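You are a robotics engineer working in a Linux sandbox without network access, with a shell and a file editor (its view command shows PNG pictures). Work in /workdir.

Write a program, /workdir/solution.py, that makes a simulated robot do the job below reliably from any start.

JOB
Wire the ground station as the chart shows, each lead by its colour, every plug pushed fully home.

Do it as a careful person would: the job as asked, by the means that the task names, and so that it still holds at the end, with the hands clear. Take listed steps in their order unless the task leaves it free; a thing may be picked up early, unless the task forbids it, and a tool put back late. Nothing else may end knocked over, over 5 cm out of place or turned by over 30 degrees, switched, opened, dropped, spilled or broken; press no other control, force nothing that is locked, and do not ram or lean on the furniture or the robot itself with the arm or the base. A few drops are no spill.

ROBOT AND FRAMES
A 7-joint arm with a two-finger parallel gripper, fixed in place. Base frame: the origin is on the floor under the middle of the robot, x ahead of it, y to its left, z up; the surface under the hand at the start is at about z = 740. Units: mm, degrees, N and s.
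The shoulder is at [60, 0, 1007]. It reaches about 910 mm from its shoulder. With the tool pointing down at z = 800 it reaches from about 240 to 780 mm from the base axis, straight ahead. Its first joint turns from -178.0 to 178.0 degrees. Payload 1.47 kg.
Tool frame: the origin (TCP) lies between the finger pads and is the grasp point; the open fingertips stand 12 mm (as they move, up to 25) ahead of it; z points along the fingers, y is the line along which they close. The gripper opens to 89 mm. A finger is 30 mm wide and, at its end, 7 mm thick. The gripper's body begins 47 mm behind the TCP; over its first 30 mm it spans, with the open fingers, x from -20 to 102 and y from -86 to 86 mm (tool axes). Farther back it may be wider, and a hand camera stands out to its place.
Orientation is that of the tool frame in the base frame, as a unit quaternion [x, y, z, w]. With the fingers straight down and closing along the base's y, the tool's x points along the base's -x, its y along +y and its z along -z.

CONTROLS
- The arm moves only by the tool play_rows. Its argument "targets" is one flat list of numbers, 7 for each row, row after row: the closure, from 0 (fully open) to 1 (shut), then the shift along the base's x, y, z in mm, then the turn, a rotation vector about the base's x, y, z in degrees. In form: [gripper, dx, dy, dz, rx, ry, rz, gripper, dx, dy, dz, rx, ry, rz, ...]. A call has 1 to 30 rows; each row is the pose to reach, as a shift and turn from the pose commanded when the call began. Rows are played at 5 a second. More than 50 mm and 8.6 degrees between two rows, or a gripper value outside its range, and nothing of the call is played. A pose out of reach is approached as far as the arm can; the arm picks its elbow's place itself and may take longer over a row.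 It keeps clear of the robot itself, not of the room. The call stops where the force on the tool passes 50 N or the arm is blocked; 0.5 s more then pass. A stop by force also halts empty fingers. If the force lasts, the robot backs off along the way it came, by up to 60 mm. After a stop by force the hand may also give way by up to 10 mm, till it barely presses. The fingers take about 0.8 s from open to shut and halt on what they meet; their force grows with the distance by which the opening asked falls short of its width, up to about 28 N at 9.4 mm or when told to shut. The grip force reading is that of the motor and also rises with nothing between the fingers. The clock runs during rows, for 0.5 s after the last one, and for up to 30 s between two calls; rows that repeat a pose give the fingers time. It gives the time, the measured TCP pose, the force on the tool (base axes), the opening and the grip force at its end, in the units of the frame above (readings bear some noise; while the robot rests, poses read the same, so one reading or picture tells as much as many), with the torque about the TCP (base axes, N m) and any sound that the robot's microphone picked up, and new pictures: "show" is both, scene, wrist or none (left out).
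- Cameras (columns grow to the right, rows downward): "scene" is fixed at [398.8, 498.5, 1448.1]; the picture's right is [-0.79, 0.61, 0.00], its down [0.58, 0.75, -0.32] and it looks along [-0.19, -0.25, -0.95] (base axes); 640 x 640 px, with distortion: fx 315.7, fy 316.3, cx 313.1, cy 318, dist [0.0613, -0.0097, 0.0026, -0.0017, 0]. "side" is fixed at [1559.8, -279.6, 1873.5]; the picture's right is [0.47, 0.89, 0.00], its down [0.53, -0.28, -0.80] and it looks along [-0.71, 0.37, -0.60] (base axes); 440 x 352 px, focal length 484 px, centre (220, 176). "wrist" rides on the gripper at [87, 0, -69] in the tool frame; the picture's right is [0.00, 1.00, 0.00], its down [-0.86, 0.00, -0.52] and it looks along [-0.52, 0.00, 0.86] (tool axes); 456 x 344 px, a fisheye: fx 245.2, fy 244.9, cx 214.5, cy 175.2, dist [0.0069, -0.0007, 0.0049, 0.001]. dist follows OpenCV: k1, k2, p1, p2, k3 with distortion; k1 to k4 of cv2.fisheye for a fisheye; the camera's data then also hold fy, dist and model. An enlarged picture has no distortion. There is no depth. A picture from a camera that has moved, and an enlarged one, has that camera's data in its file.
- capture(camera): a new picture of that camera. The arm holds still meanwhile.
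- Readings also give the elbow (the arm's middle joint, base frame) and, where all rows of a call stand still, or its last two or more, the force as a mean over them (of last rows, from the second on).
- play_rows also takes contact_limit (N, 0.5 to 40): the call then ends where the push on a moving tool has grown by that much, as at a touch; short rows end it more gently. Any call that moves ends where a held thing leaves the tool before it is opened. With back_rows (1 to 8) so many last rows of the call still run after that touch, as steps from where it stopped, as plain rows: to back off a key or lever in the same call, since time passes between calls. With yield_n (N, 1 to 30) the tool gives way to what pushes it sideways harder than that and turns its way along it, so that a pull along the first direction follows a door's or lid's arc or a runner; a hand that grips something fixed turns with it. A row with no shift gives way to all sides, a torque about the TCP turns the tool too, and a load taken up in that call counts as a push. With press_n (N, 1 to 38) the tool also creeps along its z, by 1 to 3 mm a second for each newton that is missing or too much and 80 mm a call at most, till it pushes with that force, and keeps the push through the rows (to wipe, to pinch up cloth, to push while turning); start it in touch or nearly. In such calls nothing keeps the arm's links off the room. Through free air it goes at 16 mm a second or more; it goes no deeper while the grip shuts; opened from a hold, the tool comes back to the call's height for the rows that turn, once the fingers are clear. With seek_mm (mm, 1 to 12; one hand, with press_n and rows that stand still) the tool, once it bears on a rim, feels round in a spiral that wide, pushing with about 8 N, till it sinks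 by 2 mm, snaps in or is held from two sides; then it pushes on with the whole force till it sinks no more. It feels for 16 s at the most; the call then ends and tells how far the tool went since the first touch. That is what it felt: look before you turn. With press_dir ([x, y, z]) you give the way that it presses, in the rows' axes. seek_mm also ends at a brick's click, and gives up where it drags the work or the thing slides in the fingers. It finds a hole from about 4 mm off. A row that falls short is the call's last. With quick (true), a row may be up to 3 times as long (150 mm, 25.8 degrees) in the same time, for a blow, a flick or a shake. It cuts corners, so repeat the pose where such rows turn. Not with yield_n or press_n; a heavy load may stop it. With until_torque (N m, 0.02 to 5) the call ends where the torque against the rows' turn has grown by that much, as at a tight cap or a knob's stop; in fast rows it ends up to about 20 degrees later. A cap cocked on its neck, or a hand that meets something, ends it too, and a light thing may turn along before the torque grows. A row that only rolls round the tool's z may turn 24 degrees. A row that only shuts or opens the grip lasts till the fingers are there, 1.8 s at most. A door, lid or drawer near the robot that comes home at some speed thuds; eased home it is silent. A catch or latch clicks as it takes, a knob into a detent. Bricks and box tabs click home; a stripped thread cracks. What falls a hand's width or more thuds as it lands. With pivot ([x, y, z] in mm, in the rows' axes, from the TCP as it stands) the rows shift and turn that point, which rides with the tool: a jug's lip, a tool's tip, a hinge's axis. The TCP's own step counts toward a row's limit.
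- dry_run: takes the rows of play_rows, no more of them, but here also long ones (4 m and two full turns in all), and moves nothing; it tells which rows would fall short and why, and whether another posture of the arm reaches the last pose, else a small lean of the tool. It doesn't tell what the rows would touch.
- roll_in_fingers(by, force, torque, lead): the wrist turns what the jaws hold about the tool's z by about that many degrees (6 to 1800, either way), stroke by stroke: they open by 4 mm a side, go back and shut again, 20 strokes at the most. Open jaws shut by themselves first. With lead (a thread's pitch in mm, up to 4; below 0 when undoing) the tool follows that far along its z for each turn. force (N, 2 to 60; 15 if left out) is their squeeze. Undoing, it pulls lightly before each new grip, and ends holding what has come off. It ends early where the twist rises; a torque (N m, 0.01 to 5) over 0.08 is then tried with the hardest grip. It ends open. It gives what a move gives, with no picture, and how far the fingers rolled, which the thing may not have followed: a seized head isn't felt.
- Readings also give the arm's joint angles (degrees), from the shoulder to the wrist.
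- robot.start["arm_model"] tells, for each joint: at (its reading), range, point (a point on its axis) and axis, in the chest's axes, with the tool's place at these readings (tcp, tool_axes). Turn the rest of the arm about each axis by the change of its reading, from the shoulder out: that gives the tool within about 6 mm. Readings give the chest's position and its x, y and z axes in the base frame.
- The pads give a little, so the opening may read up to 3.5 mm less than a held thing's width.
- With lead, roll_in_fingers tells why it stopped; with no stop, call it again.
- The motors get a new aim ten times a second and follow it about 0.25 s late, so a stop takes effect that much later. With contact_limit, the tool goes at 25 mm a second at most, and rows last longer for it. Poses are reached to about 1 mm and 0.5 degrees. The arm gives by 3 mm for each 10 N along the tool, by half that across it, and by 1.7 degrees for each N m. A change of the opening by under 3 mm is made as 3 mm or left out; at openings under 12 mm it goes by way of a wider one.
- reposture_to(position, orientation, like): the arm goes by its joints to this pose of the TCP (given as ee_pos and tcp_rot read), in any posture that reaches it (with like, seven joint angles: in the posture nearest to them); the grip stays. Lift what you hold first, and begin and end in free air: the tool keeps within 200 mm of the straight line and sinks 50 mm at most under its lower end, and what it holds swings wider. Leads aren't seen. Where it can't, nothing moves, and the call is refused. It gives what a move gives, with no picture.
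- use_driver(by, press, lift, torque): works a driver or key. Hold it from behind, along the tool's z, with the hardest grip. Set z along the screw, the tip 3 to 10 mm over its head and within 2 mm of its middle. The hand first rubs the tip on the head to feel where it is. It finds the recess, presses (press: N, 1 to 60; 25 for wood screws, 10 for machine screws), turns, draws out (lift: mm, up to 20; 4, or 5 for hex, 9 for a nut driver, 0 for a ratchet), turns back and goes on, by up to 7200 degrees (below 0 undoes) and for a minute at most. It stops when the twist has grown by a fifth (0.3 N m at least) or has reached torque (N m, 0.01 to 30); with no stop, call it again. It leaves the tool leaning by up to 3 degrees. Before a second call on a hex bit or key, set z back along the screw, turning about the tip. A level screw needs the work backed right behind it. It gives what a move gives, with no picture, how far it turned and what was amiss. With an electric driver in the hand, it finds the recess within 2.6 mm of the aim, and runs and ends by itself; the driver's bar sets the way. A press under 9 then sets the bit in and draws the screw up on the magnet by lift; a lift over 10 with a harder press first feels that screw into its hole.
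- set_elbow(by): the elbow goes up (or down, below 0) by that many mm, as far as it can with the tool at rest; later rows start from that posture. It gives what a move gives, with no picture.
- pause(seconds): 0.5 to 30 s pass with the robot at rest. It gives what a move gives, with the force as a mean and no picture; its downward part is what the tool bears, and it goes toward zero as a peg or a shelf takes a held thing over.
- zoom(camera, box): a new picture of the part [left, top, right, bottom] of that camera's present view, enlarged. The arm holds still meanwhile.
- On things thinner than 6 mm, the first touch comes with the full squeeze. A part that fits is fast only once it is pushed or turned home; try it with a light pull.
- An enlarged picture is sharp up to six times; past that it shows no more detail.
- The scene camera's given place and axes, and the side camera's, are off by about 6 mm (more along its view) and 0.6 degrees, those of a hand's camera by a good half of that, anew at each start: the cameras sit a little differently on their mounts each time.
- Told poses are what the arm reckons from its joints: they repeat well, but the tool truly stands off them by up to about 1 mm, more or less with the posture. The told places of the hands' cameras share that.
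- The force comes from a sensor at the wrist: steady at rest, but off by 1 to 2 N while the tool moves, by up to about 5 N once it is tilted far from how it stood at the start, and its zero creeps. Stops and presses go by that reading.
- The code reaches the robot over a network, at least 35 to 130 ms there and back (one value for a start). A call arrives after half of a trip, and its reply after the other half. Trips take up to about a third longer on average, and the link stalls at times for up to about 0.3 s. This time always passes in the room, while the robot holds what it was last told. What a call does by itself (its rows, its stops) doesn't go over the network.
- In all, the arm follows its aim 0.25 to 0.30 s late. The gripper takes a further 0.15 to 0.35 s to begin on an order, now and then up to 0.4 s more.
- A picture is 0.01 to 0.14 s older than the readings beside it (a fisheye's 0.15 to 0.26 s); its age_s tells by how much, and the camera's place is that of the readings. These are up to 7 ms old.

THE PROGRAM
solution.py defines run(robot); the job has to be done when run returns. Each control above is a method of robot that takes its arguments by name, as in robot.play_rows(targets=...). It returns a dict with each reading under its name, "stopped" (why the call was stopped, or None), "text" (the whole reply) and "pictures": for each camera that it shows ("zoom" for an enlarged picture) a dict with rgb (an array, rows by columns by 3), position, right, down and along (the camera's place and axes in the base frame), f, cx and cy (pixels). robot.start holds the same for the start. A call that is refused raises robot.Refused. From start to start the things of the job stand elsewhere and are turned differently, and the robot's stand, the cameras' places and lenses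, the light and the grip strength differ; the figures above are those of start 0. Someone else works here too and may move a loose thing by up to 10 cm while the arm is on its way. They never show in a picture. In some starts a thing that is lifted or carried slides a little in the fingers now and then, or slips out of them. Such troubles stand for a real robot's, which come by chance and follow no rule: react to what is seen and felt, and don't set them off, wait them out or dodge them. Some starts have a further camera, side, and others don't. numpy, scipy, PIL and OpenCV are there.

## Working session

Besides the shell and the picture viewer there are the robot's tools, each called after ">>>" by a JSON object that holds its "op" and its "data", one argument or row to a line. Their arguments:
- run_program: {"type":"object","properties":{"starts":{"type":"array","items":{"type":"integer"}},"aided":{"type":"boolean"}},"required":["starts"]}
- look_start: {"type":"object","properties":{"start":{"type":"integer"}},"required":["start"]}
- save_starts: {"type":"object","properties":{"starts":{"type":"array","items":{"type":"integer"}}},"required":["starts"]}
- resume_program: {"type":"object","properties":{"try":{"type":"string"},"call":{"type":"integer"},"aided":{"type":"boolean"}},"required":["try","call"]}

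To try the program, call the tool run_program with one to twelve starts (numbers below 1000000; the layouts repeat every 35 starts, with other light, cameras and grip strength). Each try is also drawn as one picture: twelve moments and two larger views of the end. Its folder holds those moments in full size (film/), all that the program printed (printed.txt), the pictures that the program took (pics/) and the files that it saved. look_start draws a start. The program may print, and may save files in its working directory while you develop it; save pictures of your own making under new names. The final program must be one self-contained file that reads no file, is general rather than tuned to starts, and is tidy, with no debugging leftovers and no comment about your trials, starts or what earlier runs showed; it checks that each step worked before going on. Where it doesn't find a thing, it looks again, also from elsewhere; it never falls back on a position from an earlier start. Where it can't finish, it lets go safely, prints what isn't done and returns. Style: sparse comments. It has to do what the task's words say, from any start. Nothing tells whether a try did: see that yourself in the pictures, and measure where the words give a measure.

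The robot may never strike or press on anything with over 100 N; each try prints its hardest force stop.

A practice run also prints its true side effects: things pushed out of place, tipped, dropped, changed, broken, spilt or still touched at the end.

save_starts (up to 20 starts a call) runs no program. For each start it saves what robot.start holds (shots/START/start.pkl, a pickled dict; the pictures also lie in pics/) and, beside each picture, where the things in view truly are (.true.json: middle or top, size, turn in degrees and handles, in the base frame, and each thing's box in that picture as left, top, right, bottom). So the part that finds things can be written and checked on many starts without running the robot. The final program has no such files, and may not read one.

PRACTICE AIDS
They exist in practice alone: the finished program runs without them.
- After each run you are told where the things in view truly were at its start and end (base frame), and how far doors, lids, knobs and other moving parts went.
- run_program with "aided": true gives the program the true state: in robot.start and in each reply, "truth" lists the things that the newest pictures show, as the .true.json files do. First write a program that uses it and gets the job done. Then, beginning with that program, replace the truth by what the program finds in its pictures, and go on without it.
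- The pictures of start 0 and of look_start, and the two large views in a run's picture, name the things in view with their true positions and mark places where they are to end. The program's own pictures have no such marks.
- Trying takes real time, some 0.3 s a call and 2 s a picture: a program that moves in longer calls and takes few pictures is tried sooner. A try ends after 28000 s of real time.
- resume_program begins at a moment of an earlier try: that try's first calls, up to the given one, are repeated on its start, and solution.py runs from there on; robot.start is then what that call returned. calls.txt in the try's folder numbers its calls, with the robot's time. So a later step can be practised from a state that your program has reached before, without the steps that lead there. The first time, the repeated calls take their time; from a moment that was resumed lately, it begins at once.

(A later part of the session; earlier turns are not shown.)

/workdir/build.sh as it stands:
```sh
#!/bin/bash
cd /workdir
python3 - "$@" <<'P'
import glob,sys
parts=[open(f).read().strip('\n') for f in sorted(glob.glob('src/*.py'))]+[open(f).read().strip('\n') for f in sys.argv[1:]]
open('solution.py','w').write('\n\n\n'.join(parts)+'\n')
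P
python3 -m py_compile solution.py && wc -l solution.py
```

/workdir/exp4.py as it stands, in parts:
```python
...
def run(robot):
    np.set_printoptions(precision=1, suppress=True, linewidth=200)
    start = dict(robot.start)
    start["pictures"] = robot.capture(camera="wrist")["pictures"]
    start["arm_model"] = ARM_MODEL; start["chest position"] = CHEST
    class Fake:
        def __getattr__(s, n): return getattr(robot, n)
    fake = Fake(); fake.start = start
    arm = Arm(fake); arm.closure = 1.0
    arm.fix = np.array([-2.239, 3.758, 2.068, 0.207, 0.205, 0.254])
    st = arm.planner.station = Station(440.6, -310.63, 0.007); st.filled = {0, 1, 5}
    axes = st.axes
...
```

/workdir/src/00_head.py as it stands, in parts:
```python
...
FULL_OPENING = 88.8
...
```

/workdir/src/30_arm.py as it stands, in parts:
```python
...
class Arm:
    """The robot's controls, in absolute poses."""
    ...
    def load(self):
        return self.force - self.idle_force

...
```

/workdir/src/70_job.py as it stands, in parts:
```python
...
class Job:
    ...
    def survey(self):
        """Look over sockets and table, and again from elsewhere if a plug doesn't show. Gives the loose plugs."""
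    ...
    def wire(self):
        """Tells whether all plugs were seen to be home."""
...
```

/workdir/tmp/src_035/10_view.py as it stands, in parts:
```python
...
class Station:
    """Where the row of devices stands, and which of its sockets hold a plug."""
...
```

```bash
cd /workdir && cat src/50_plugs.py src/60_grasp.py
```

```text
def body_points():
    """Points on the rounded body of a plug, in its own axes."""
    octant = np.array([unit(d) for d in itertools.product(range(5), repeat=3) if sum(d) == 4])
    return np.vstack([(PLUG_HALF - PLUG_ROUNDING * (1 - octant)) * sign for sign in corners((-1,) * 3, (1,) * 3)])


BODY = body_points()


@dataclass
class Plug:
    """The middle of a plug's body and its axes, x toward the pin, with the view that showed it."""
    colour: str
    centre: np.ndarray
    axes: np.ndarray
    view: View = None

    @property
    def heading(self):
        return heading_of(self.axes[:, 0])

    def patch(self, along, across, height=0.0):
        return sheet(self.centre + height * self.axes[:, 2], self.axes[:, 0], self.axes[:, 1], along, across)

    def top(self):
        """Points on the upper side of its body, pin and sleeve."""
        body = self.patch(np.arange(-14, 15, 7), (-5.5, 5.5), 6.5).reshape(-1, 3)
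        return [*body, *self.patch((-23, -19, 19, 24), [0], 2.5)[0]]

    def outside(self, view, pixels):
        """How far pixels lie outside the body's outline, in mm."""
        sides = ConvexHull(view.project(self.centre + BODY @ self.axes.T)).equations
        return (pixels @ sides[:, :2].T + sides[:, 2]).max(1) * view.scale(self.centre)


def lying(colour, x, y, heading, view=None):
    return Plug(colour, np.array([x, y, TABLE + PLUG_HALF[2]]), turn(UP, heading), view)


def edge_pixels(image):
    """Where an image passes one half, to a fraction of a pixel."""
    found = []
    for step in np.eye(2, dtype=int):
        a, b = image[:image.shape[0] - step[1], :image.shape[1] - step[0]], image[step[1]:, step[0]:]
        rows, columns = np.nonzero((a > 0.5) != (b > 0.5))
        a, b = a[rows, columns], b[rows, columns]
        found.append(np.column_stack([columns, rows]) + np.outer((0.5 - a) / (b - a), step))
    return np.vstack(found)


def fit_outline(view, edge, pose, guess, doubt, bands):
    """The parameters of pose(...) that lay a plug's outline on the edge pixels, and the misses in mm."""
    x = guess = np.array(guess, float)
    bounds = guess - 4 * np.array(doubt), guess + 4 * np.array(doubt)
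    for band in bands:
        near = edge[np.abs(pose(*x).outside(view, edge)) < band]
        near = near[::len(near) // 400 + 1]
        if len(near) < 12:
            return x, np.array([band])
        x = least_squares(lambda x: np.r_[pose(*x).outside(view, near) / (band / 4), (x - guess) / doubt], x,
                          bounds=bounds, loss="soft_l1", max_nfev=12).x
    return x, pose(*x).outside(view, near)


def plug_at(view, colour, spot):
    """The plug of this colour that lies at a spot, or None."""
    own = view.colours[colour]
    covered = own + 0.5 * view.others(colour)

    def likeness(plug):
        return (view.sample(covered, plug.patch(np.arange(-13, 14, 2), (-4, -2, 0, 2, 4))).mean()
                - 0.5 * view.sample(own, plug.patch(np.arange(-13, 14, 2), (-11, -9, 9, 11))).mean()
                - 0.3 * view.sample(own, plug.patch((-19, 19), (-5, -4, 4, 5))).mean())

    rough = max((lying(colour, *(spot + shift * level(heading))[:2], heading)
                 for heading in range(0, 180, 12) for shift in range(-12, 13, 4)), key=likeness)
    x, _ = fit_outline(view, edge_pixels(own), lambda *x: lying(colour, *x), [*rough.centre[:2], rough.heading],
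                       [5, 5, 12], (5, 2.5))
    ends = [lying(colour, x[0], x[1], x[2] + flip, view) for flip in (0, 180)]
    if likeness(ends[0]) < 0.66:
        return None
    grey = view.rgb.astype(np.float32).mean(2)

    def trailing(plug):
        sleeve = view.sample(grey, plug.patch(np.arange(-23, -17), (-2, 0, 2))).mean()
        table = np.median(view.sample(grey, plug.patch(np.arange(-30, 30, 3), (-22, -16, 16, 22))))
        cable = view.sample(own, plug.patch(np.arange(-42, -27), np.arange(-6, 7))).max(0).mean()
        return cable - 1.5 * sleeve / (table + 1)

    return max(ends, key=trailing)


def find_plugs(view, station, low=FIELD[0], high=FIELD[1]):
    """The loose plugs that a view shows within a rectangle of the station's frame."""
    grid = station.base(sheet([0, 0, PLUG_HALF[2]], [1, 0, 0], [0, 1, 0], *map(np.arange, low, high)))
    plugs = []
    for colour, image in view.colours.items():
        fill = cv2.GaussianBlur(view.sample(image, grid), (0, 0), 4)
        peaks = np.argwhere((fill == ndimage.maximum_filter(fill, 25)) & (fill > 0.58))
        spots = grid[tuple(peaks.T)][np.argsort(-fill[tuple(peaks.T)])]
        for spot in spots[~station.hides(view.place, spots) & (station.local(spots)[:, 1] > TABLE_EDGE + 3)][:8]:
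            if all(p.colour != colour or np.linalg.norm(p.centre - spot) > 16 for p in plugs):
                plug = plug_at(view, colour, spot)
                plugs += [plug] if plug else []
    return plugs


def standing_out(view, station, socket, colour):
    """How far the plug in a socket stands out from home, in mm; None if no plug of this colour is in it."""
    home = Plug(colour, station.socket(socket) - PLUG_HALF[0] * station.inward, turn(UP, station.facing))
    own, outs = view.colours[colour], np.arange(0, 13, 2)
    covered = own + 0.5 * view.others(colour)
    fills = [view.sample(covered, home.patch(np.arange(-13, 14, 2) - out, (-3, 0, 3))).mean() for out in outs]
    if max(fills) < 0.66:
        return None
    along, across = np.arange(-25, 20, 0.1), np.arange(-8, 8.1, 0.5)
    top = view.sample(own * np.ptp(view.rgb, axis=2), home.patch(along, across, 4))
    body = np.abs(along + outs[np.argmax(fills)]) < 10
    profile = top[np.abs(across - np.average(across, weights=top[:, body].sum(1) + 1e-6)) < 1.6].mean(0)
    return PLUG_HALF[0] - along[profile >= 0.55 * np.median(profile[body])][-1]
TILTS = (10, 19, 28, 37, 47)
TIP, FINGER_HALF, TABLE_GAP = finger_tip(13.0), 15.0, 1.0
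HOVER = 65.0


def in_hand(colour, x, z, tilt, y=0.0):
    """A held plug in the tool frame: it is level when the hand leans back by tilt."""
    return Plug(colour, np.array([x, y, z]), tool_axes(0, tilt).T)


def nominal_hold(colour, tilt):
    """The hold that leaves the front of the body free of the fingers."""
    held = in_hand(colour, -FINGER_HALF, TIP, tilt)
    ahead = 2 * FINGER_HALF * held.axes[0, 0] - PLUG_HALF[0] + 4.5
    return replace(held, centre=held.centre + held.axes @ [ahead, 0, PLUG_HALF[2] - TABLE_GAP])


def seat_pose(station, socket, held):
    """The tool's pose at which the held plug is home."""
    R = turn(UP, station.facing) @ held.axes.T
    return station.socket(socket) - PLUG_HALF[0] * station.inward - R @ held.centre, R


def fits(station, socket, held, margin):
    """Whether the hand stays off the devices while it pushes this plug home."""
    p, R = seat_pose(station, socket, held)
    hand = hand_points(READY_OPENING)
    room = station.distance(p + hand @ R.T)
    return room.min() > min(margin, 2.5) and room[hand[:, 2] < -20].min() > margin


class Style(NamedTuple):
    """How the fingers take a plug: leaning back or sideways, askew, shifted along it, raised above cables."""
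    tilt: float
    roll: float
    skew: float
    shift: float
    rise: float

    @property
    def askew(self):
        return min(abs(self.skew), 180 - abs(self.skew))

    @property
    def rough(self):
        """Whether it only serves to move the plug to a better place."""
        return abs(self.roll) > 8 or abs(self.skew) > 24 or self.shift != 0 or self.rise > 0 and self.tilt > 28

    @property
    def cost(self):
        return (self.tilt / 30 + (self.roll / 9) ** 2 / 2 + (self.askew / 14) ** 2 / 2
                + abs(self.shift) / 20 + self.rise / 3)


STYLES = [style for style in itertools.starmap(Style, itertools.product(
    (0, *TILTS), (0, 8, -8, 14, -14, 20, -20, 26, -26), (0, 12, -12, 24, -24, 36, -36, 180),
    (0, 12, 22, -8, -17), (0, 4))) if not (style.rise and style.roll)]


class Grasp:
    """A way to take a lying plug. Its turn against the fingers, if any, goes as they shut."""

    def __init__(self, plug, style, width=2 * PLUG_HALF[1]):
        self.plug, self.style, self.cost = plug, style, np.inf
        held = nominal_hold(plug.colour, style.tilt)
        self.R = tool_axes(plug.heading + style.skew, style.tilt, style.roll)
        slope, askew = np.tan(np.radians(style.tilt)), np.radians(style.askew)
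        front = 2 * FINGER_HALF * held.axes[0, 0]
        self.span = PLUG_HALF[0] - 4.5 - front + np.array([-12 * slope, min(12 / (slope + 0.01), front)])
        self.opening = width / np.cos(askew) + np.ptp(self.span) * np.tan(askew) + 6.5 + abs(style.roll) / 12
        self.middle = plug.centre + (self.span.mean() + style.shift) * plug.axes[:, 0]
        self.up = self.R @ held.axes[:, 2]
        p = self.middle - self.R @ (held.centre + self.span.mean() * held.axes[:, 0])
        hand = hand_points(self.opening) @ self.R.T
        lift = (TABLE + TABLE_GAP + style.rise - p[2] - hand[:, 2].min()) / self.up[2]
        self.p = p + lift * self.up
        self.hand, self.hover = self.p + hand, self.p + HOVER * self.up
        stroke = self.opening / 2 - PLUG_HALF[1]
        self.sink = stroke * np.tan(np.radians(abs(style.roll))) + TABLE_GAP * bool(style.roll)
        axes = held.axes * ([-1, -1, 1] if style.skew == 180 else 1)
        middle = held.centre + held.axes @ [self.span.mean(), 0, self.sink - lift]
        self.held = Plug(plug.colour, middle - (self.span.mean() + style.shift) * axes[:, 0], axes)

    def bite(self):
        """The area of the plug's side that a finger covers, in square millimetres."""
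        side = sheet(self.held.centre, *self.held.axes.T[::2], np.arange(-12.5, 13), np.arange(-5, 5.5))
        return ((np.abs(side[..., 0]) < FINGER_HALF) & (side[..., 2] < TIP)).sum()

    def clutter(self):
        """The area of other leads that would get under the fingers or between them, in square centimetres."""
        plug, half = self.plug, np.ptp(self.span) / 2 + 1
        others = plug.view.others(plug.colour)
        ground = lying(plug.colour, *self.middle[:2], plug.heading + self.style.skew)
        across = np.arange(-self.opening / 2 - 7, self.opening / 2 + 7.5)
        seen = [plug.view.sample(others, ground.patch(np.arange(-half, half), across, height)) for height in (-4, 4)]
        area = (np.mean(seen, 0) * (1 + ramp(np.abs(across), 12, 8))[:, None]).sum() / 100
        on_top = plug.view.sample(others, plug.patch(np.arange(-28, 20), (-1, 0, 1), 5)).mean(0).sum()
        return area * (ramp(on_top, 0, 2.5).clip(0.2) if self.style.rise else 1)

    def strikes(self, points):
        """Whether any of the points would get under the fingers or between them."""
        x, y, z = ((points - self.p - np.multiply.outer([0, 6], self.up)[:, None]) @ self.R).T
        return ((np.abs(x) < FINGER_HALF + 1) & (np.abs(y) < self.opening / 2 + 7.5) & (z < TIP)).any()

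    def room(self, station):
        return station.distance(self.hand + np.multiply.outer([0, 20, 45], self.up)[:, None]).min()


def suited_tilts(station, socket):
    return [tilt for tilt in TILTS if fits(station, socket, nominal_hold("", tilt), 6)] or TILTS[-1:]


def plan_grasp(arm, plug, socket, neighbours, failed=()):
    """The best way to take a plug, or None. Its cost is what it takes over and above the plainest way."""
    station, best = arm.planner.station, None
    suited = suited_tilts(station, socket)
    tops = np.reshape([point for other in neighbours for point in other.top()], (-1, 3))
    costs = [style.cost - suited[0] / 30 + 4 * (style.rough or style.tilt not in suited)
             + 3 * sum(np.abs(np.subtract(style, other)) @ [1, 1, 1, 1, 4] < 15 for other in failed)
             for style in STYLES]
    for cost, style in sorted(zip(costs, STYLES)):
        if best and cost >= best.cost:
            break
        grasp = Grasp(plug, style)
        bite = grasp.bite()
        room = grasp.room(station) if bite > 15 else 0
        if room < 3:
            continue
        cost += ramp(room, 8, 3) + 3 * ramp(bite, 50, 15) + 4 * min(grasp.clutter(), 2.5) + 7 * grasp.strikes(tops)
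        if best and cost >= best.cost:
            continue
        strains = [arm.planner.postures(p, grasp.R, 4)[1] for p in (grasp.p, grasp.hover)]
        if all(map(len, strains)):
            grasp.cost = cost + max(s[0] for s in strains) / 3
            best = min(best or grasp, grasp, key=lambda g: g.cost)
    return best


def hold_marks(view, held, pin_radius, roll):
    """Picture rows of a held plug's front, the foot of its pin, its back and the end of its sleeve."""
    body = view.project(held.centre + BODY @ (held.axes @ turn([1, 0, 0], roll)).T)[:, 1]
    half = PLUG_HALF[0]
    points = np.array([[half, 0, pin_radius], [-half, 0, 4.2], [-half - SLEEVE, 0, 2.5]])
    pin, collar, tail = view.project(held.centre + points @ held.axes.T)[:, 1]
    return np.array([body.min(), max(pin, body.min()), min(collar, body.max()), tail])


def seen_marks(view, expected):
    """The same rows as the picture shows them, NaN where it doesn't."""
    along, across = np.arange(45, -50, -0.05), np.arange(-9, 9.1, 0.25)
    grid = expected.patch(along, across)
    image, rows = view.sample(view.colours[expected.colour], grid), view.project(grid[len(across) // 2])[:, 1]
    middle = np.average(across, weights=image[:, np.abs(along) < 14].sum(1) + 1e-6)
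    profiles = ndimage.median_filter([image.sum(0) / 16, image[np.abs(across - middle) < 1.1].mean(0)], (1, 9)) > 0.5
    runs = [[s[0] for s in ndimage.find_objects(ndimage.label(profile)[0])] for profile in profiles]
    body = max(runs[1], key=lambda run: run.stop - run.start, default=None)
    if body is None or body.stop - body.start < 300 or body.stop == len(along):
        return np.full(4, np.nan)
    front = [rows[run.start] for run in runs[0] if body.start - 300 < run.start <= body.start + 20 < run.stop]
    tail = [rows[run.start] for run in runs[1] if 60 < run.start - body.stop < 320 and run.stop - run.start > 40]
    return np.array([(front + [np.nan])[0], rows[body.start], rows[body.stop], (tail + [np.nan])[0]])


def measure_hold(arm, expected, socket):
    """The held plug in the tool frame, as the hand's camera shows it; None if the fingers don't hold it well."""
    if not 2 * PLUG_HALF[1] - 0.7 < arm.opening < PLUG_DIAGONAL + 0.3:
        return None
    roll = np.degrees(np.arcsin(min(arm.opening / PLUG_DIAGONAL, 1))) - 45
    frame = expected.centre + corners((-34, -14, -8), (28, 14, 8)) @ expected.axes.T
    view = arm.in_tool_frame(arm.look(arm.p + frame @ arm.R.T))
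    seen, radius = seen_marks(view, expected), 1.4 if is_av(socket) else 2.35
    valid, scale = np.isfinite(seen), view.scale(expected.centre)
    if valid.sum() < 2:
        return None

    def pose(x):
        return replace(expected, centre=expected.centre + expected.axes @ [x[0], 0, x[1]],
                       axes=expected.axes @ turn([0, -1, 0], x[2]))

    def misses(x):
        return (hold_marks(view, pose(x), radius, roll) - seen)[valid] * scale

    x = least_squares(lambda x: np.r_[misses(x) / 0.22, x / [3, 1, 3]], np.zeros(3), loss="soft_l1",
                      bounds=([-25, -12, -40], [25, 12, 40])).x
    trace("hold", x, misses(x), "raw", misses(np.zeros(3)))
    keep("hold", expected=expected, x=x, socket=socket)
    return pose(x) if np.abs(misses(x)).max() < 1.5 else None
```

```bash
cd /workdir && python3 - <<'E'
import glob,cv2,numpy as np
P='runs/055_start318/pics/'
names=['539_wrist','540_zoom','554_zoom','560_zoom','567_zoom','588_wrist','589_zoom','599_zoom','604_zoom']
fs=sorted(glob.glob(P+'*.png'),key=lambda f:int(f.split('/')[-1].split('_')[0]))
print([f.split('/')[-1] for f in fs if 560<int(f.split('/')[-1].split('_')[0])<625])
ims=[]
for n in names:
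    im=cv2.resize(cv2.imread(P+n+'.png'),(480,360)); cv2.putText(im,n,(5,20),0,0.6,(0,0,255),2); ims.append(im)
cv2.imwrite('tmp/m318.png',np.vstack([np.hstack(ims[i:i+3]) for i in range(0,9,3)]))
E
```

```text
['567_zoom.png', '588_wrist.png', '589_zoom.png', '590_zoom.png', '593_wrist.png', '594_zoom.png', '595_zoom.png', '599_zoom.png', '604_zoom.png', '611_zoom.png', '624_wrist.png']
```

View /workdir/tmp/m318.png

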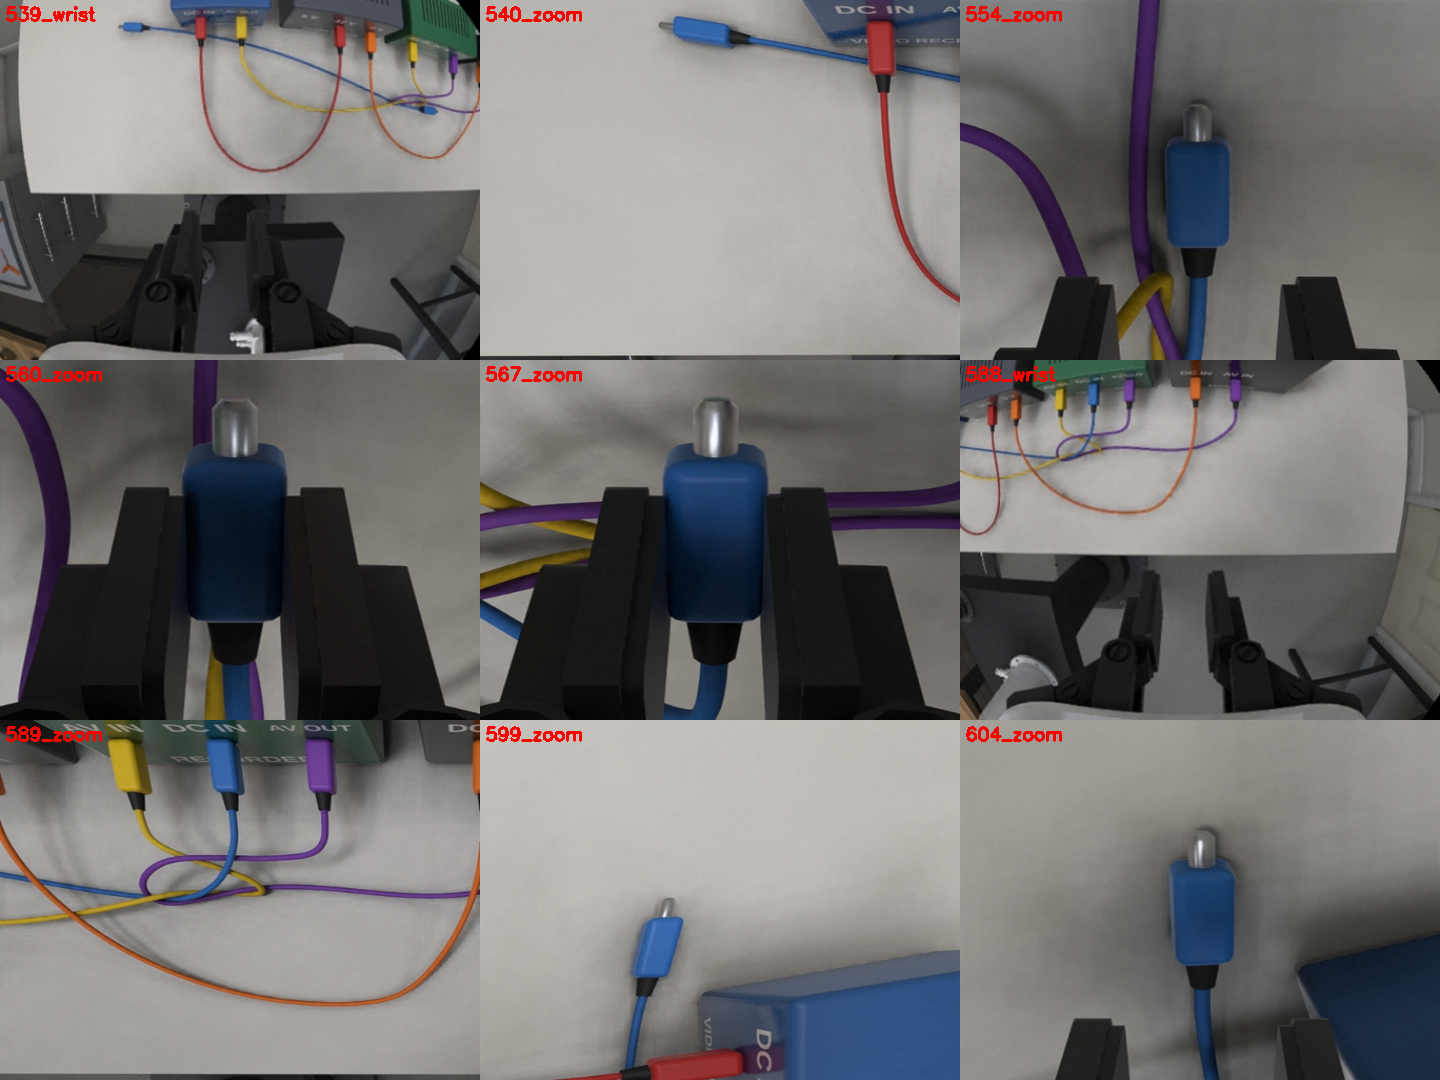

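```bash
cd /workdir && python3 - <<'E'
import glob,cv2,numpy as np
P='runs/055_start318/pics/'
fs=sorted(glob.glob(P+'*.png'),key=lambda f:int(f.split('/')[-1].split('_')[0]))
names=[f.split('/')[-1][:-4] for f in fs if 604<int(f.split('/')[-1].split('_')[0])<655]
print(names)
names=['611_zoom','624_wrist','625_zoom','626_zoom','639_zoom',names[-2]]
ims=[]
for n in names:
    im=cv2.resize(cv2.imread(P+n+'.png'),(480,360)); cv2.putText(im,n,(5,20),0,0.6,(0,0,255),2); ims.append(im)
cv2.imwrite('tmp/m318.png',np.vstack([np.hstack(ims[i:i+3]) for i in range(0,6,3)]))
E
cat src/65_order.py; sed -n 1,120p src/00_head.py
```

```text
['611_zoom', '624_wrist', '625_zoom', '626_zoom', '629_wrist', '630_zoom', '631_zoom', '634_wrist', '635_zoom', '636_zoom', '639_zoom', '643_zoom', '646_zoom', '651_wrist', '652_zoom', '653_zoom']
@dataclass
class End:
    """One end of a lead, seen from above in the station's frame: its socket, its middle, and where its pin points."""
    socket: int
    place: np.ndarray = None
    way: np.ndarray = None

    @property
    def loose(self):
        return self.place is not None

    @property
    def tail(self):
        """Where the cable leaves the plug, and in which direction."""
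        place, way = (self.place, self.way) if self.loose else ([SOCKETS[self.socket][2], -PLUG_HALF[0]], [0, 1])
        return place - np.multiply(way, PLUG_HALF[0] + SLEEVE), np.negative(way)


class Lay:
    """How a lead lies, or is expected to lie."""

    def __init__(self, *ends):
        self.ends = ends
        self.plugged = [end.socket for end in ends if not end.loose]
        self.middle = np.mean([SOCKETS[end.socket][2] for end in ends])
        (a, out), (b, back) = (end.tail for end in ends)
        t = np.linspace(0, 1, 45)[:, None]
        curves = [(1 - t) ** 3 * a + 3 * t * (1 - t) * ((1 - t) * (a + bow * out) + t * (b + bow * back)) + t ** 3 * b
                  for bow in range(40, 300, 15)]
        self.curve = min(curves, key=lambda c: abs(np.linalg.norm(np.diff(c, axis=0), axis=1).sum() - LEAD_LENGTH))

    @cached_property
    def sequels(self):
        """For each loose end, how the lead will lie once that end is plugged in and has dragged the other along."""
        lays = {}
        for end, other in (self.ends, self.ends[::-1]):
            if end.loose:
                seated = End(end.socket)
                if other.loose:
                    pull = max(np.linalg.norm(seated.tail[0] - other.place) - LEAD_LENGTH + 23, 0)
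                    toward = unit((end.place + seated.tail[0] - [0, 80]) / 2 - other.place)
                    other = replace(other, place=other.place + pull * toward)
                lays[end.socket] = end, Lay(seated, other)
        return lays

    def own_trouble(self, socket):
        """Trouble in store when one end is plugged in: it lies close to a device, or the lead is left slack."""
        end, after = self.sequels[socket]
        x, y = end.place
        slack = sum(max(LEAD_LENGTH - 40 - np.linalg.norm(e.place - after.ends[0].tail[0]), 0)
                    for e in after.ends if e.loose)
        return (-240 < x < 460) * (4 * ramp(y, -55, -30) + 5 * ramp(y, -30, -15)) + (slack / 70) ** 2

    @cache
    def trouble_from(self, other, socket):
        """Trouble that another lead makes: its plugs stand over this end, or its cable lies on it or may be caught."""
        end, _ = self.sequels[socket]
        gap = np.linalg.norm(other.curve - end.place + 3 * end.way, axis=1).min()
        if not other.plugged:
            return 2 * ramp(gap, 22, 10) * bool(self.plugged)
        x, y = end.place
        over = max(ramp(abs(x - SOCKETS[s][2]), 65, 35) for s in other.plugged) * ramp(y, -90, -60)
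        moving = self.curve[np.linalg.norm(self.curve - end.place, axis=1) < (330 if self.plugged else 220)]
        caught = distance.cdist(moving, other.curve).min() < 9
        apart = abs(self.middle - other.middle)
        hooked = 0.4 + bool(self.plugged) * (4 * ramp(apart, 130, 400) + 3 * (apart > TAUT))
        half_done = len(other.plugged) == 1
        return 9 * over + 4 * ramp(gap, 45, 12) + caught * (hooked + 2 * half_done) + 0.5 * half_done


def advance(lays, lay, socket):
    return tuple(lay.sequels[socket][1] if other is lay else other for other in lays)


def step_trouble(lays, lay, socket):
    return lay.own_trouble(socket) + sum(lay.trouble_from(other, socket) for other in lays if other is not lay)


def trouble_ahead(lays, known):
    """The least trouble with which all leads can be plugged in from here on."""
    key = tuple(tuple(lay.plugged) for lay in lays)
    if key not in known:
        known[key] = min((step_trouble(lays, lay, socket) + trouble_ahead(advance(lays, lay, socket), known)
                          for lay in lays for socket in lay.sequels), default=0)
    return known[key]
"""Wire the ground station as its chart shows.

The station's frame has x to the right along the fronts of the devices, y into them and z up
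from the table; its origin lies under the power box's middle socket.
"""
import itertools
from contextlib import suppress
from dataclasses import dataclass, replace
from functools import cache, cached_property
from typing import NamedTuple

import cv2
import numpy as np
from scipy import ndimage, sparse, stats
from scipy.optimize import least_squares, linear_sum_assignment
from scipy.spatial import ConvexHull, distance
from scipy.spatial.transform import Rotation as Rot

TABLE = 740.0
UP = np.array([0.0, 0.0, 1.0])

HUES = {"red": 0.0, "orange": 21.0, "yellow": 47.0, "blue": 214.0, "purple": 277.0}

# Sockets in the order in which the chart draws them: device, label, place along the front.
SOCKETS = [
    ("receiver", "DC IN", -180.0), ("receiver", "AV OUT", -130.0),
    ("power box", "5 V", -48.0), ("power box", "12 V", 0.0), ("power box", "9 V", 48.0),
    ("recorder", "AV IN", 124.0), ("recorder", "DC IN", 172.0), ("recorder", "AV OUT", 220.0),
    ("monitor", "DC IN", 302.0), ("monitor", "AV IN", 352.0),
]
SOCKET_HEIGHT = 40.0
DEVICES = {
    "receiver": [(-211, 0, 0), (-99, 72, 72)],
    "power box": [(-73, 0, 0), (73, 86, 82)],
    "recorder": [(99, 0, 0), (245, 76, 72)],
    "monitor": [(271, 0, 0), (433, 46, 182)],
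}
ANTENNAS = [(-220, 38, 70), (-152, 82, 155)]
CHART_AND_WALL = [[(-255, 118, 0), (255, 400, 200)], [(-255, 155, 200), (255, 400, 400)],
                  [(-2000, 290, 0), (2000, 400, 2000)]]
FIELD = (-480, -300), (660, 110)
TABLE_EDGE = -244.0
CHART_FOOT, CHART_LEAN = np.array([0.0, 124.0, 88.0]), 20.0

PLUG_HALF = np.array([15.0, 6.5, 6.5])
PLUG_DIAGONAL, PLUG_ROUNDING = 18.4, 2.75
SLEEVE = 10.0
LEAD_LENGTH = 440.0
TAUT = 0.75 * LEAD_LENGTH

FULL_OPENING = 88.8
READY_OPENING = 20.0


class Trouble(Exception):
    """A step didn't work."""


def unit(v):
    v = np.asarray(v, float)
    return v / np.linalg.norm(v)


def wrap(degrees):
    return (degrees + 180.0) % 360.0 - 180.0


def turn(axis, degrees):
    return Rot.from_rotvec(unit(axis) * degrees, degrees=True).as_matrix()


def level(heading):
    return np.array([np.cos(np.radians(heading)), np.sin(np.radians(heading)), 0.0])


def heading_of(v):
    return np.degrees(np.arctan2(v[..., 1], v[..., 0]))


def tool_axes(heading, tilt=0.0, roll=0.0):
    """Fingers down with the camera toward the heading, then leaning back by tilt and to the right by roll."""
    return Rot.from_euler("ZXY", [heading, 180 + roll, tilt], degrees=True).as_matrix()


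def waypoints(poses, stride=1.0):
    """Poses in short steps along straight moves through the given ones."""
    steps = [poses[0]]
    for (p, P), (q, Q) in zip(poses, poses[1:]):
        spin = Rot.from_matrix(Q @ P.T).as_rotvec()
        count = int(max(np.linalg.norm(q - p) / 15, np.linalg.norm(spin) / 0.12) / stride) + 1
        steps += [(p + t * (q - p), Rot.from_rotvec(t * spin).as_matrix() @ P) for t in np.arange(1, count + 1) / count]
    return steps


def rot_y(a):
    c, s, o = np.cos(a), np.sin(a), np.zeros_like(a)
    return np.stack([c, o, s, o, o + 1, o, -s, o, c], -1).reshape(np.shape(a) + (3, 3))


def rot_z(a):
    c, s, o = np.cos(a), np.sin(a), np.zeros_like(a)
    return np.stack([c, -s, o, s, c, o, o, o, o + 1], -1).reshape(np.shape(a) + (3, 3))


def corners(low, high):
    return np.array(list(itertools.product(*zip(low, high))), float)


def is_av(socket):
    return SOCKETS[socket][1].startswith("AV")


def pin_length(socket):
    return 14.0 if is_av(socket) else 10.0


def socket_name(socket):
    return " ".join(SOCKETS[socket][:2])
```

View /workdir/tmp/m318.png

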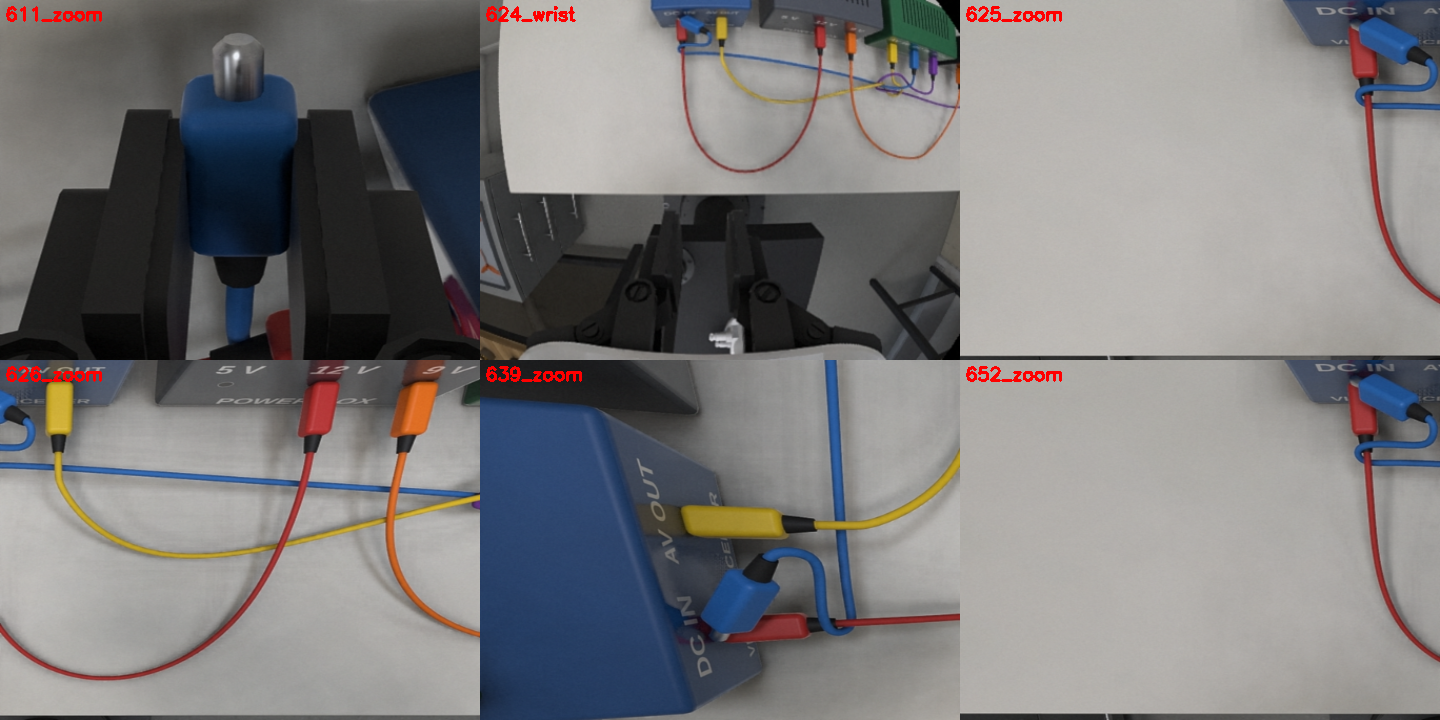

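```bash
cd /workdir && cat exp_model66.py | cut -c1-220 | head -30; echo ------; cat exp8.py | cut -c1-200 | head -30; echo -----; cat lib.py | head -30; echo ----; cat final.py; echo ----; cat ed.py; echo; sed -n 1,146p src/10_view.py | grep -n -A22 "class Overview"; grep -n -A32 "^class Station" src/*.py | cut -d- -f3- | head -60
```

```text
ARM_MODEL={'at': [-40.61, -15.14, 12.67, 112.33, 3.32, 82.43, 151.18], 'range': [[-175.0, 175.0], [-116.0, 118.0], [-175.0, 175.0], [-3.0, 181.0], [-175.0, 175.0], [-95.0, 178.0], [-175.0, 175.0]], 'point': [[60.0, 0.0, 
CHEST=[0.1, 0.2, 1007.0]
------
def trace(*a):
    if str(a[0]).startswith(("===", "tug", "TROUBLE", "hidden", "close", "CAUGHT", "tried", "reseat", "lay")): print(*a, flush=True)
def run(robot):
    fake, arm, st = setup(robot)
    arm.closure = 1 - 22 / FULL_OPENING
    arm.fix = np.array([-2.285, 1.026, 11.518, -0.075, -0.079, 0.175])
    st = arm.planner.station = Station(158.96, 589.93, 90.086); st.filled = set(range(10)) - {6}
    job = Job(arm, st, {"red": [0, 3], "yellow": [1, 5], "blue": [2, 6], "orange": [4, 8], "purple": [7, 9]})
    job.snap_forces = {s: 18 for s in st.filled}
    print(job.wire())
-----
import glob,pickle,numpy as np,cv2
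def load():
    g={}
    exec(''.join(open(f).read()+'\n\n' for f in sorted(glob.glob('/workdir/src/*.py'))),g)
    return g
----
"""Builds solution.py from src without the tracing."""
import ast,glob,re
text='\n\n\n'.join(open(f).read().strip('\n') for f in sorted(glob.glob('src/*.py')))+'\n'
old='''            try:
                self.clear_hand()
'''
assert text.count(old)==1
text=text.replace(old,'''            with suppress(Trouble, self.arm.robot.Refused):
                self.clear_hand()
''')
old='''            except (Trouble, self.arm.robot.Refused) as trouble:
                trace("TROUBLE", trouble)
'''
assert text.count(old)==1
text=text.replace(old,'')
drop=set()
for n in ast.walk(ast.parse(text)):
    if isinstance(n,ast.Expr) and isinstance(n.value,ast.Call) and getattr(n.value.func,'id','') in('trace','keep'):
        drop|=set(range(n.lineno,n.end_lineno+1))
text=''.join(l for i,l in enumerate(text.splitlines(True),1) if i not in drop)
tree=ast.parse(text)
open('solution.py','w').write(text)
names=[n.id for n in ast.walk(tree) if isinstance(n,ast.Name) and isinstance(n.ctx,ast.Load)]+[n.attr for n in ast.walk(tree) if isinstance(n,ast.Attribute) and isinstance(n.ctx,ast.Load)]
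names=set(names)
for n in ast.walk(tree):
    if isinstance(n,(ast.FunctionDef,ast.ClassDef)) and n.name not in names and not n.name.startswith('__'): print('unused def',n.name)
    if isinstance(n,ast.alias) and (n.asname or n.name) not in names: print('unused import',n.name)
    if isinstance(n,ast.Attribute) and isinstance(n.ctx,ast.Store) and n.attr not in names: print('unused attr',n.attr)
    if isinstance(n,ast.FunctionDef):
        loads={m.id for m in ast.walk(n) if isinstance(m,ast.Name) and isinstance(m.ctx,ast.Load)}
        for m in ast.walk(n):
            if isinstance(m,ast.Name) and isinstance(m.ctx,ast.Store) and m.id not in loads and m.id!='_': print('unused local',n.name,m.id)
            if isinstance(m,ast.arg) and m.arg not in loads and m.arg!='self': print('unused arg',n.name,m.arg)
for n in tree.body:
    if isinstance(n,ast.Assign):
        for m in ast.walk(n):
            if isinstance(m,ast.Name) and isinstance(m.ctx,ast.Store) and m.id not in names: print('unused const',m.id)
print(len(text.splitlines()),'lines; long:',sum(len(l)>120 for l in text.splitlines()), re.findall(r'trace\(|keep\(',text))
----
def sub(path, old, new):
    s=open(path).read(); assert s.count(old)==1,(path,old,s.count(old)); open(path,'w').write(s.replace(old,new))
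def between(path, a, b, new):
    s=open(path).read(); assert s.count(a)==1,(path,a,s.count(a)); i=s.index(a); j=s.index(b,i+1) if b else len(s); open(path,'w').write(s[:i]+new+s[j:])

58:class Overview(View):
59-    """The leads on the table as seen from above, pieced together from the sharpest views."""
60-
61-    def __init__(self, station, views):
62-        self.station = station
63-        grid = station.base(sheet([0, 0, 3], [1, 0, 0], [0, 1, 0], *map(np.arange, *FIELD)))
64-        sharpest, images = np.zeros(grid.shape[:2]), np.zeros((*grid.shape[:2], len(HUES)), np.float32)
65-        for view in views:
66-            layers = np.dstack([*view.colours.values(), np.ones_like(view.coloured)])
67-            *colours, inside = view.sample(layers, grid).transpose(2, 0, 1)
68-            sharpness = (inside > 0.99) * view.focal[0] / np.linalg.norm(grid - view.place, axis=-1)
69-            images[sharpness > sharpest] = np.dstack(colours)[sharpness > sharpest]
70-            sharpest = np.maximum(sharpest, sharpness)
71-        self.colours = dict(zip(HUES, images.transpose(2, 0, 1).copy()))
72-
73-    def project(self, points):
74-        return self.station.local(points)[..., :2] - FIELD[0]
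75-
76-
77-def sheet(origin, across, down, columns, rows):
78-    """Points of a flat grid, rows by columns."""
79-    return (np.asarray(origin, float) + np.multiply.outer(np.asarray(rows, float), down)[:, None]
80-            + np.multiply.outer(np.asarray(columns, float), across)[None])
src/10_view.py:102:class Station:
    """Where the row of devices stands, and which of its sockets hold a plug."""

    def __init__(self, x, y, facing):
        self.origin, self.facing = np.array([x, y, TABLE]), facing
        self.axes = np.column_stack([level(facing - 90), level(facing), UP])
        self.inward = self.axes[:, 1]
        self.filled = set()

    def local(self, points):
        return (points - self.origin) @ self.axes

    def base(self, points):
        return np.asarray(points, float) @ self.axes.T + self.origin

    def socket(self, index):
        return self.base([SOCKETS[index][2], 0.0, SOCKET_HEIGHT])

    def plug_box(self, index):
        x = SOCKETS[index][2]
        return [(x - 7, -42, SOCKET_HEIGHT - 7), (x + 7, 0, SOCKET_HEIGHT + 7)]

    def boxes(self):
        return np.array([*DEVICES.values(), ANTENNAS, *CHART_AND_WALL, *map(self.plug_box, self.filled)], float)

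    def distance(self, points):
        """From each point to the nearest part of the station; below zero inside it."""
        p, best = self.local(points).astype(np.float32), np.inf
        for low, high in self.boxes().astype(np.float32):
            out = np.maximum(low - p, p - high)
            best = np.minimum(best, np.linalg.norm(np.maximum(out, 0), axis=-1) + np.minimum(out.max(-1), 0))
        return best
```

```bash
cd /workdir && cp solution.py tmp/final_053.py && ./build.sh debug.py
```

```text
1931 solution.py
```

>>> {"op": "run_program", "data": {
  "starts": [318]
}}

```text
start 318: the program ran to its end; ended at 1076 s after 704 calls; force stops 0; side effects: none; picture: runs/056_start318/film.png
truly, at the start (base frame, mm): red lead middle [167.0, 333.0, 743.0]; red plug middle [-75.0, 332.0, 746.0], turned 91.0 degrees; red plug middle [410.0, 335.0, 746.0], turned -90.0 degrees; yellow lead middle [342.0, 512.0, 743.0]; yellow plug middle [98.0, 500.0, 746.0], turned 98.0 degrees; yellow plug middle [587.0, 524.0, 746.0], turned -87.0 degrees; blue lead middle [73.0, 510.0, 744.0]; blue plug middle [-166.0, 545.0, 746.0], turned 82.0 degrees; blue plug middle [310.0, 462.0, 746.0], turned -95.0 degrees; orange lead middle [243.0, 434.0, 743.0]; orange plug middle [1.0, 429.0, 746.0], turned 91.0 degrees; orange plug middle [486.0, 438.0, 746.0], turned -89.0 degrees; purple lead middle [99.0, 461.0, 743.0]; purple plug middle [-143.0, 430.0, 746.0], turned 100.0 degrees; purple plug middle [334.0, 521.0, 746.0], turned -69.0 degrees
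truly, at the end (base frame, mm): red lead middle [44.0, 407.0, 760.0]; red plug middle [-69.0, 524.0, 780.0], turned 2.0 degrees; red plug middle [110.0, 525.0, 780.0], turned 0.0 degrees; yellow lead middle [144.0, 436.0, 759.0]; yellow plug middle [-20.0, 527.0, 780.0], turned 0.0 degrees; yellow plug middle [234.0, 527.0, 780.0], turned 0.0 degrees; blue lead middle [181.0, 412.0, 755.0]; blue plug middle [62.0, 525.0, 780.0], turned 0.0 degrees; blue plug middle [282.0, 525.0, 780.0], turned 0.0 degrees; orange lead middle [250.0, 437.0, 763.0]; orange plug middle [157.0, 525.0, 780.0], turned -1.0 degrees; orange plug middle [412.0, 525.0, 780.0], turned 0.0 degrees; purple lead middle [328.0, 458.0, 757.0]; purple plug middle [330.0, 527.0, 780.0], turned -1.0 degrees; purple plug middle [462.0, 527.0, 780.0], turned 0.0 degrees
All leads are plugged in as the chart shows.
```

```bash
cd /workdir && grep -E "^\. (===|option|origin|tug|TROUBLE|fix|station)" runs/056_start318/trace.txt | cut -c1-150 | awk '/option/{o=o"\n"$0; next} /===/{n++; if(n<=4||n>=9) print o; o=""} {print}' | head -70; cat exp6.py | cut -c1-200; python3 - <<'E'
import pickle
L=pickle.load(open('runs/056_start318/log.pkl','rb'))
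s=[k for t,k in L if t=='survey']
print(s[-1]['fix'], s[-1]['station'])
E
grep -n "arm_model\|chest" src/*.py | cut -c1-170; ls shots | tr '\n' ' '
```

```text
. option purple 9 [221. -18.] -68 37.7 ((47, 20, 0, 0, 0), 14.3)
. option yellow 1 [ -8. -38.] 98 37.7 ((0, 14, 180, 22, 0), 8.4)
. option red 0 [-185. -207.] 91 40.2 ((28, 0, 0, 0, 0), 0.2)
. === next red 0
. origin [110.  539.1 740. ]

. option purple 9 [221. -18.] -69 39.2 ((37, 26, 0, 12, 0), 14.0)
. option yellow 1 [ -8. -38.] 98 39.4 ((0, 14, 180, 22, 0), 8.4)
. === next yellow 1
. tug plan None

. option yellow 1 [ -32. -142.] 105 29.9 ((10, 0, 0, 0, 0), 0.0)
. === next yellow 1
. origin [110.  539.1 740. ]

. option yellow 5 [282. -35.] -76 28.2 ((19, 8, 12, 0, 0), 1.6)
. === next yellow 5
. origin [110.  539.3 740. ]
. === next purple 9
. origin [110.  539.4 740. ]
. === next purple 7
. origin [110.  539.3 740. ]
. === next red 3
. origin [110.  539.2 740. ]
. === next orange 4
. origin [110.  539.2 740. ]

. option orange 8 [ 373. -101.] -87 11.1 ((47, 0, 0, 0, 0), 0.2)
. === next orange 8
. origin [110.  539.3 740. ]

. option blue 6 [ 210. -102.] -82 6.7 ((10, 0, 0, 0, 4), 2.6)
. === next blue 6
. origin [110.  539.2 740. ]

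. option blue 2 [-230.   -4.] 71 15.1 ((19, 0, 180, 12, 0), 6.3)
. === next blue 2
. tug plan (9.4, array([-52.1, -63.4]), array([ 156.5, -154.6]))
. TROUBLE no way to the pose

. option blue 2 [-230.   -4.] 72 15.6 ((19, 0, 180, 12, 0), 6.2)
. === next blue 2
. tug plan (9.4, array([-52.1, -63.4]), array([ 156.5, -154.6]))
. tug spot (array([-51.8, -62.4,   6.5]), 0.0)
. tug ended stopped in row 6: the force on the tool changed by as much as was asked; the commanded pose now lies on the row's line, as far along as th

. option blue 2 [-146.  -47.] 46 25.4 ((0, -20, -12, 22, 0), 9.9)
. === next blue 2
. tug plan (7.1, array([  55. , -183.8]), array([79.7, -6.6]))
. tug spot (array([  55. , -183.8,    6.5]), 0.0)
. tug ended None 3.1

. option blue 2 [-95. -96.] 53 3.5 ((10, 0, 0, 0, 4), 2.9)
. === next blue 2
. TROUBLE the fingers didn't shut on what they were to take

. option blue 2 [-97. -98.] 53 4.4 ((10, 0, 0, 0, 4), 3.0)
. === next blue 2
. tug plan (4.3, array([ -35.3, -142.8]), array([  3.5, -59.9]))
. tug spot (array([ -35.3, -142.8,    6.5]), 0.0)
. tug ended None 3.1

. option blue 2 [ -93. -155.] 49 5.5 ((10, 0, 0, 0, 4), 2.3)
. === next blue 2
. origin [110.  539.2 740. ]
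def trace(*a): pass
def keep(*a, **k): pass
def setup(robot):
    np.set_printoptions(precision=1, suppress=True, linewidth=200)
    start = dict(robot.start)
    first = robot.capture(camera="wrist")
    start["pictures"] = first["pictures"]
    start["arm_model"] = ARM_MODEL; start["chest position"] = CHEST
    class Fake:
        def __getattr__(s, n):
            def call(**kw):
                r = s.last = getattr(robot, n)(**kw)
                return r
            return call
    fake = Fake(); fake.start = start; fake.Refused = robot.Refused
    arm = Arm(fake); arm.closure = 1.0
    arm.fix = np.array([4.772, -0.394, -2.498, -0.097, 0.101, -0.048])
    st = arm.planner.station = Station(439.62, -259.72, 0.119); st.filled = {1, 5}
    return fake, arm, st
def run(robot):
    fake, arm, st = setup(robot)
    job = Job(arm, st, {"red": [0, 3]})
    held = measure_hold(arm, nominal_hold("red", 28), 0)
    last = before_socket(st, 0, held)
    def dry(poses):
        rows = [x for p, R in poses for x in arm.rows(p, R, np.inf, 0)[-7:]]
        return robot.dry_run(targets=rows)["text"][:260].replace("\n", " ")
    for way in itertools.islice(carry_ways(st, held, (arm.p, arm.R), last[0], None), 5):
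        pts = waypoints([(arm.p, arm.R), *way, *last[1:]])
        trail, miss = arm.planner.kin.follow(arm.q[None], pts)
        print([st.local(p).round() for p, _ in way], len(pts), "own", arm.planner.gaps(trail)[2].min().round(), trail[-1, 0])
        print("  long", dry([*way, *last[1:]]))
        print("  short", dry(pts[1:][-30:]))
    way = next(carry_ways(st, held, (arm.p, arm.R), last[0], None))
    def show(tag):
        t = fake.last["text"]
        print(tag, st.local(arm.p), arm.q, "own", arm.planner.gaps(arm.q)[2].round(), [l[:250] for l in t.split("\n") if "short" in l or "body" in l], list(fake.last) if tag == 'x' else '')
    for goal in way:
        for pose in waypoints([(arm.p, arm.R), goal])[:0:-6][::-1]:
            job.carry_to(pose, "red"); show("carry")
    print("  now", dry(last))
    for by in (30, -60):
        arm.note(robot.set_elbow(by=by)); print("elbow", by, arm.q, dry(last))
    arm.line(*last[0]); show("x")
[ 1.15039091  0.22016396 -1.13722133  0.22869834  0.06972771 -0.10187952] (np.float64(109.95670122918897), np.float64(539.222401704586), np.float64(89.97979748162412), {0, 1, 3, 4, 5, 6, 7, 8, 9})
src/20_kin.py:5:        model = start["arm_model"]
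src/20_kin.py:12:        self.shoulder = points[1] + start["chest position"]
0 1 10 11 12 13 14 15 16 17 18 19 2 20 21 22 23 24 25 26 27 28 29 3 30 31 32 33 34 4 5 6 66 7 8 9 
```

>>> {"op": "save_starts", "data": {
  "starts": [318]
}}

```text
shots/318: start.pkl, pics/000_scene.true.json, pics/000_wrist.true.json, pics/000_side.true.json
```

```bash
cd /workdir && for f in runs/0[2-5]*/trace.txt; do n=$(grep -c "carry stopped" $f); [ $n -gt 0 ] && echo "$f $n"; done; ls runs/*/trace.txt | wc -l; for f in runs/03[3-9]*/trace.txt runs/04*/trace.txt; do grep -B3 -A0 "carry stopped" $f | cut -c1-170 | sed "s|^|${f:5:12} |"; done | head -40; python3 - <<'E'
import pickle
s=pickle.load(open('shots/318/start.pkl','rb'))
open('exp_model318.py','w').write('ARM_MODEL=%r\nCHEST=%r\n'%(s['arm_model'],s['chest position']))
E
cat > exp9.py <<'E'
FILLED = set(range(10)) - {2}
LOOPS = 3
_run2 = _run
def _run(robot):
    start = dict(robot.start)
    start["pictures"] = robot.capture(camera="wrist")["pictures"]
    start["arm_model"] = ARM_MODEL; start["chest position"] = CHEST
    robot.start = start
    class _S: planner = type('P', (), {'station': None})
    arm = Arm(robot)
    arm.closure = 1 - 22 / FULL_OPENING
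    arm.fix = np.array([1.15039091, 0.22016396, -1.13722133, 0.22869834, 0.06972771, -0.10187952])
    st = arm.planner.station = Station(109.957, 539.222, 89.98); st.filled = set(FILLED)
    job = Job(arm, st, {"red": [0, 3], "yellow": [1, 5], "blue": [2, 6], "orange": [4, 8], "purple": [7, 9]})
    job.snap_forces = {s: 18 for s in st.filled}
    count = [0]; survey = job.survey
    def limited():
        count[0] += 1
        if count[0] > LOOPS: raise KeyboardInterrupt
        return survey()
    job.survey = limited
    try: print(job.wire())
    except KeyboardInterrupt: print("gave up")
E
sed -i 's/    start\["pictures"\] = robot.capture(camera="wrist")\["pictures"\]/    start["pictures"] = robot._r.capture(camera="wrist")["pictures"]/; /class _S:/d; /_run2/d' exp9.py; ./build.sh debug.py exp_model318.py exp9.py
```

```text
runs/022_start69/trace.txt 1
runs/029_start69/trace.txt 1
runs/035_start113/trace.txt 1
runs/039_start174/trace.txt 1
82
035_start113    #274 402s rows [342.  -76.  109.4] [-2.9, 0.3, -0.5] 12.9 [-26  62  66 110 -31  18 -46] stopped in row 6: touch 
035_start113 . carry goes on [-2.3  0.7 -0.1]
035_start113    #275 404s rows [344.7 -74.2 109.8] [-4.1, 0.2, -1.0] 12.9 [-26  65  68 107 -30  23 -50] stopped in row 1: touch 
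035_start113 . carry stopped stopped in row 1: the force on the tool changed by as much as was asked; the commanded pose now lies on the row's line, as far along as the tool got [-3.5
039_start174    #254 399s rows [-42.9 -86.8 115.4] [-3.4, 2.3, -1.5] 13.3 [ 73  15   2 119  14  45 -84] stopped in row 3: touch 
039_start174 . carry goes on [-2.2  1.4 -0.9]
039_start174    #255 400s rows [-39.7 -84.7 113.4] [-3.4, 1.9, -1.5] 13.3 [ 73  15   2 118  14  44 -79] stopped in row 2: touch 
039_start174 . carry stopped stopped in row 2: the force on the tool changed by as much as was asked; the commanded pose now lies on the row's line, as far along as the tool got [-2.2
1958 solution.py
```

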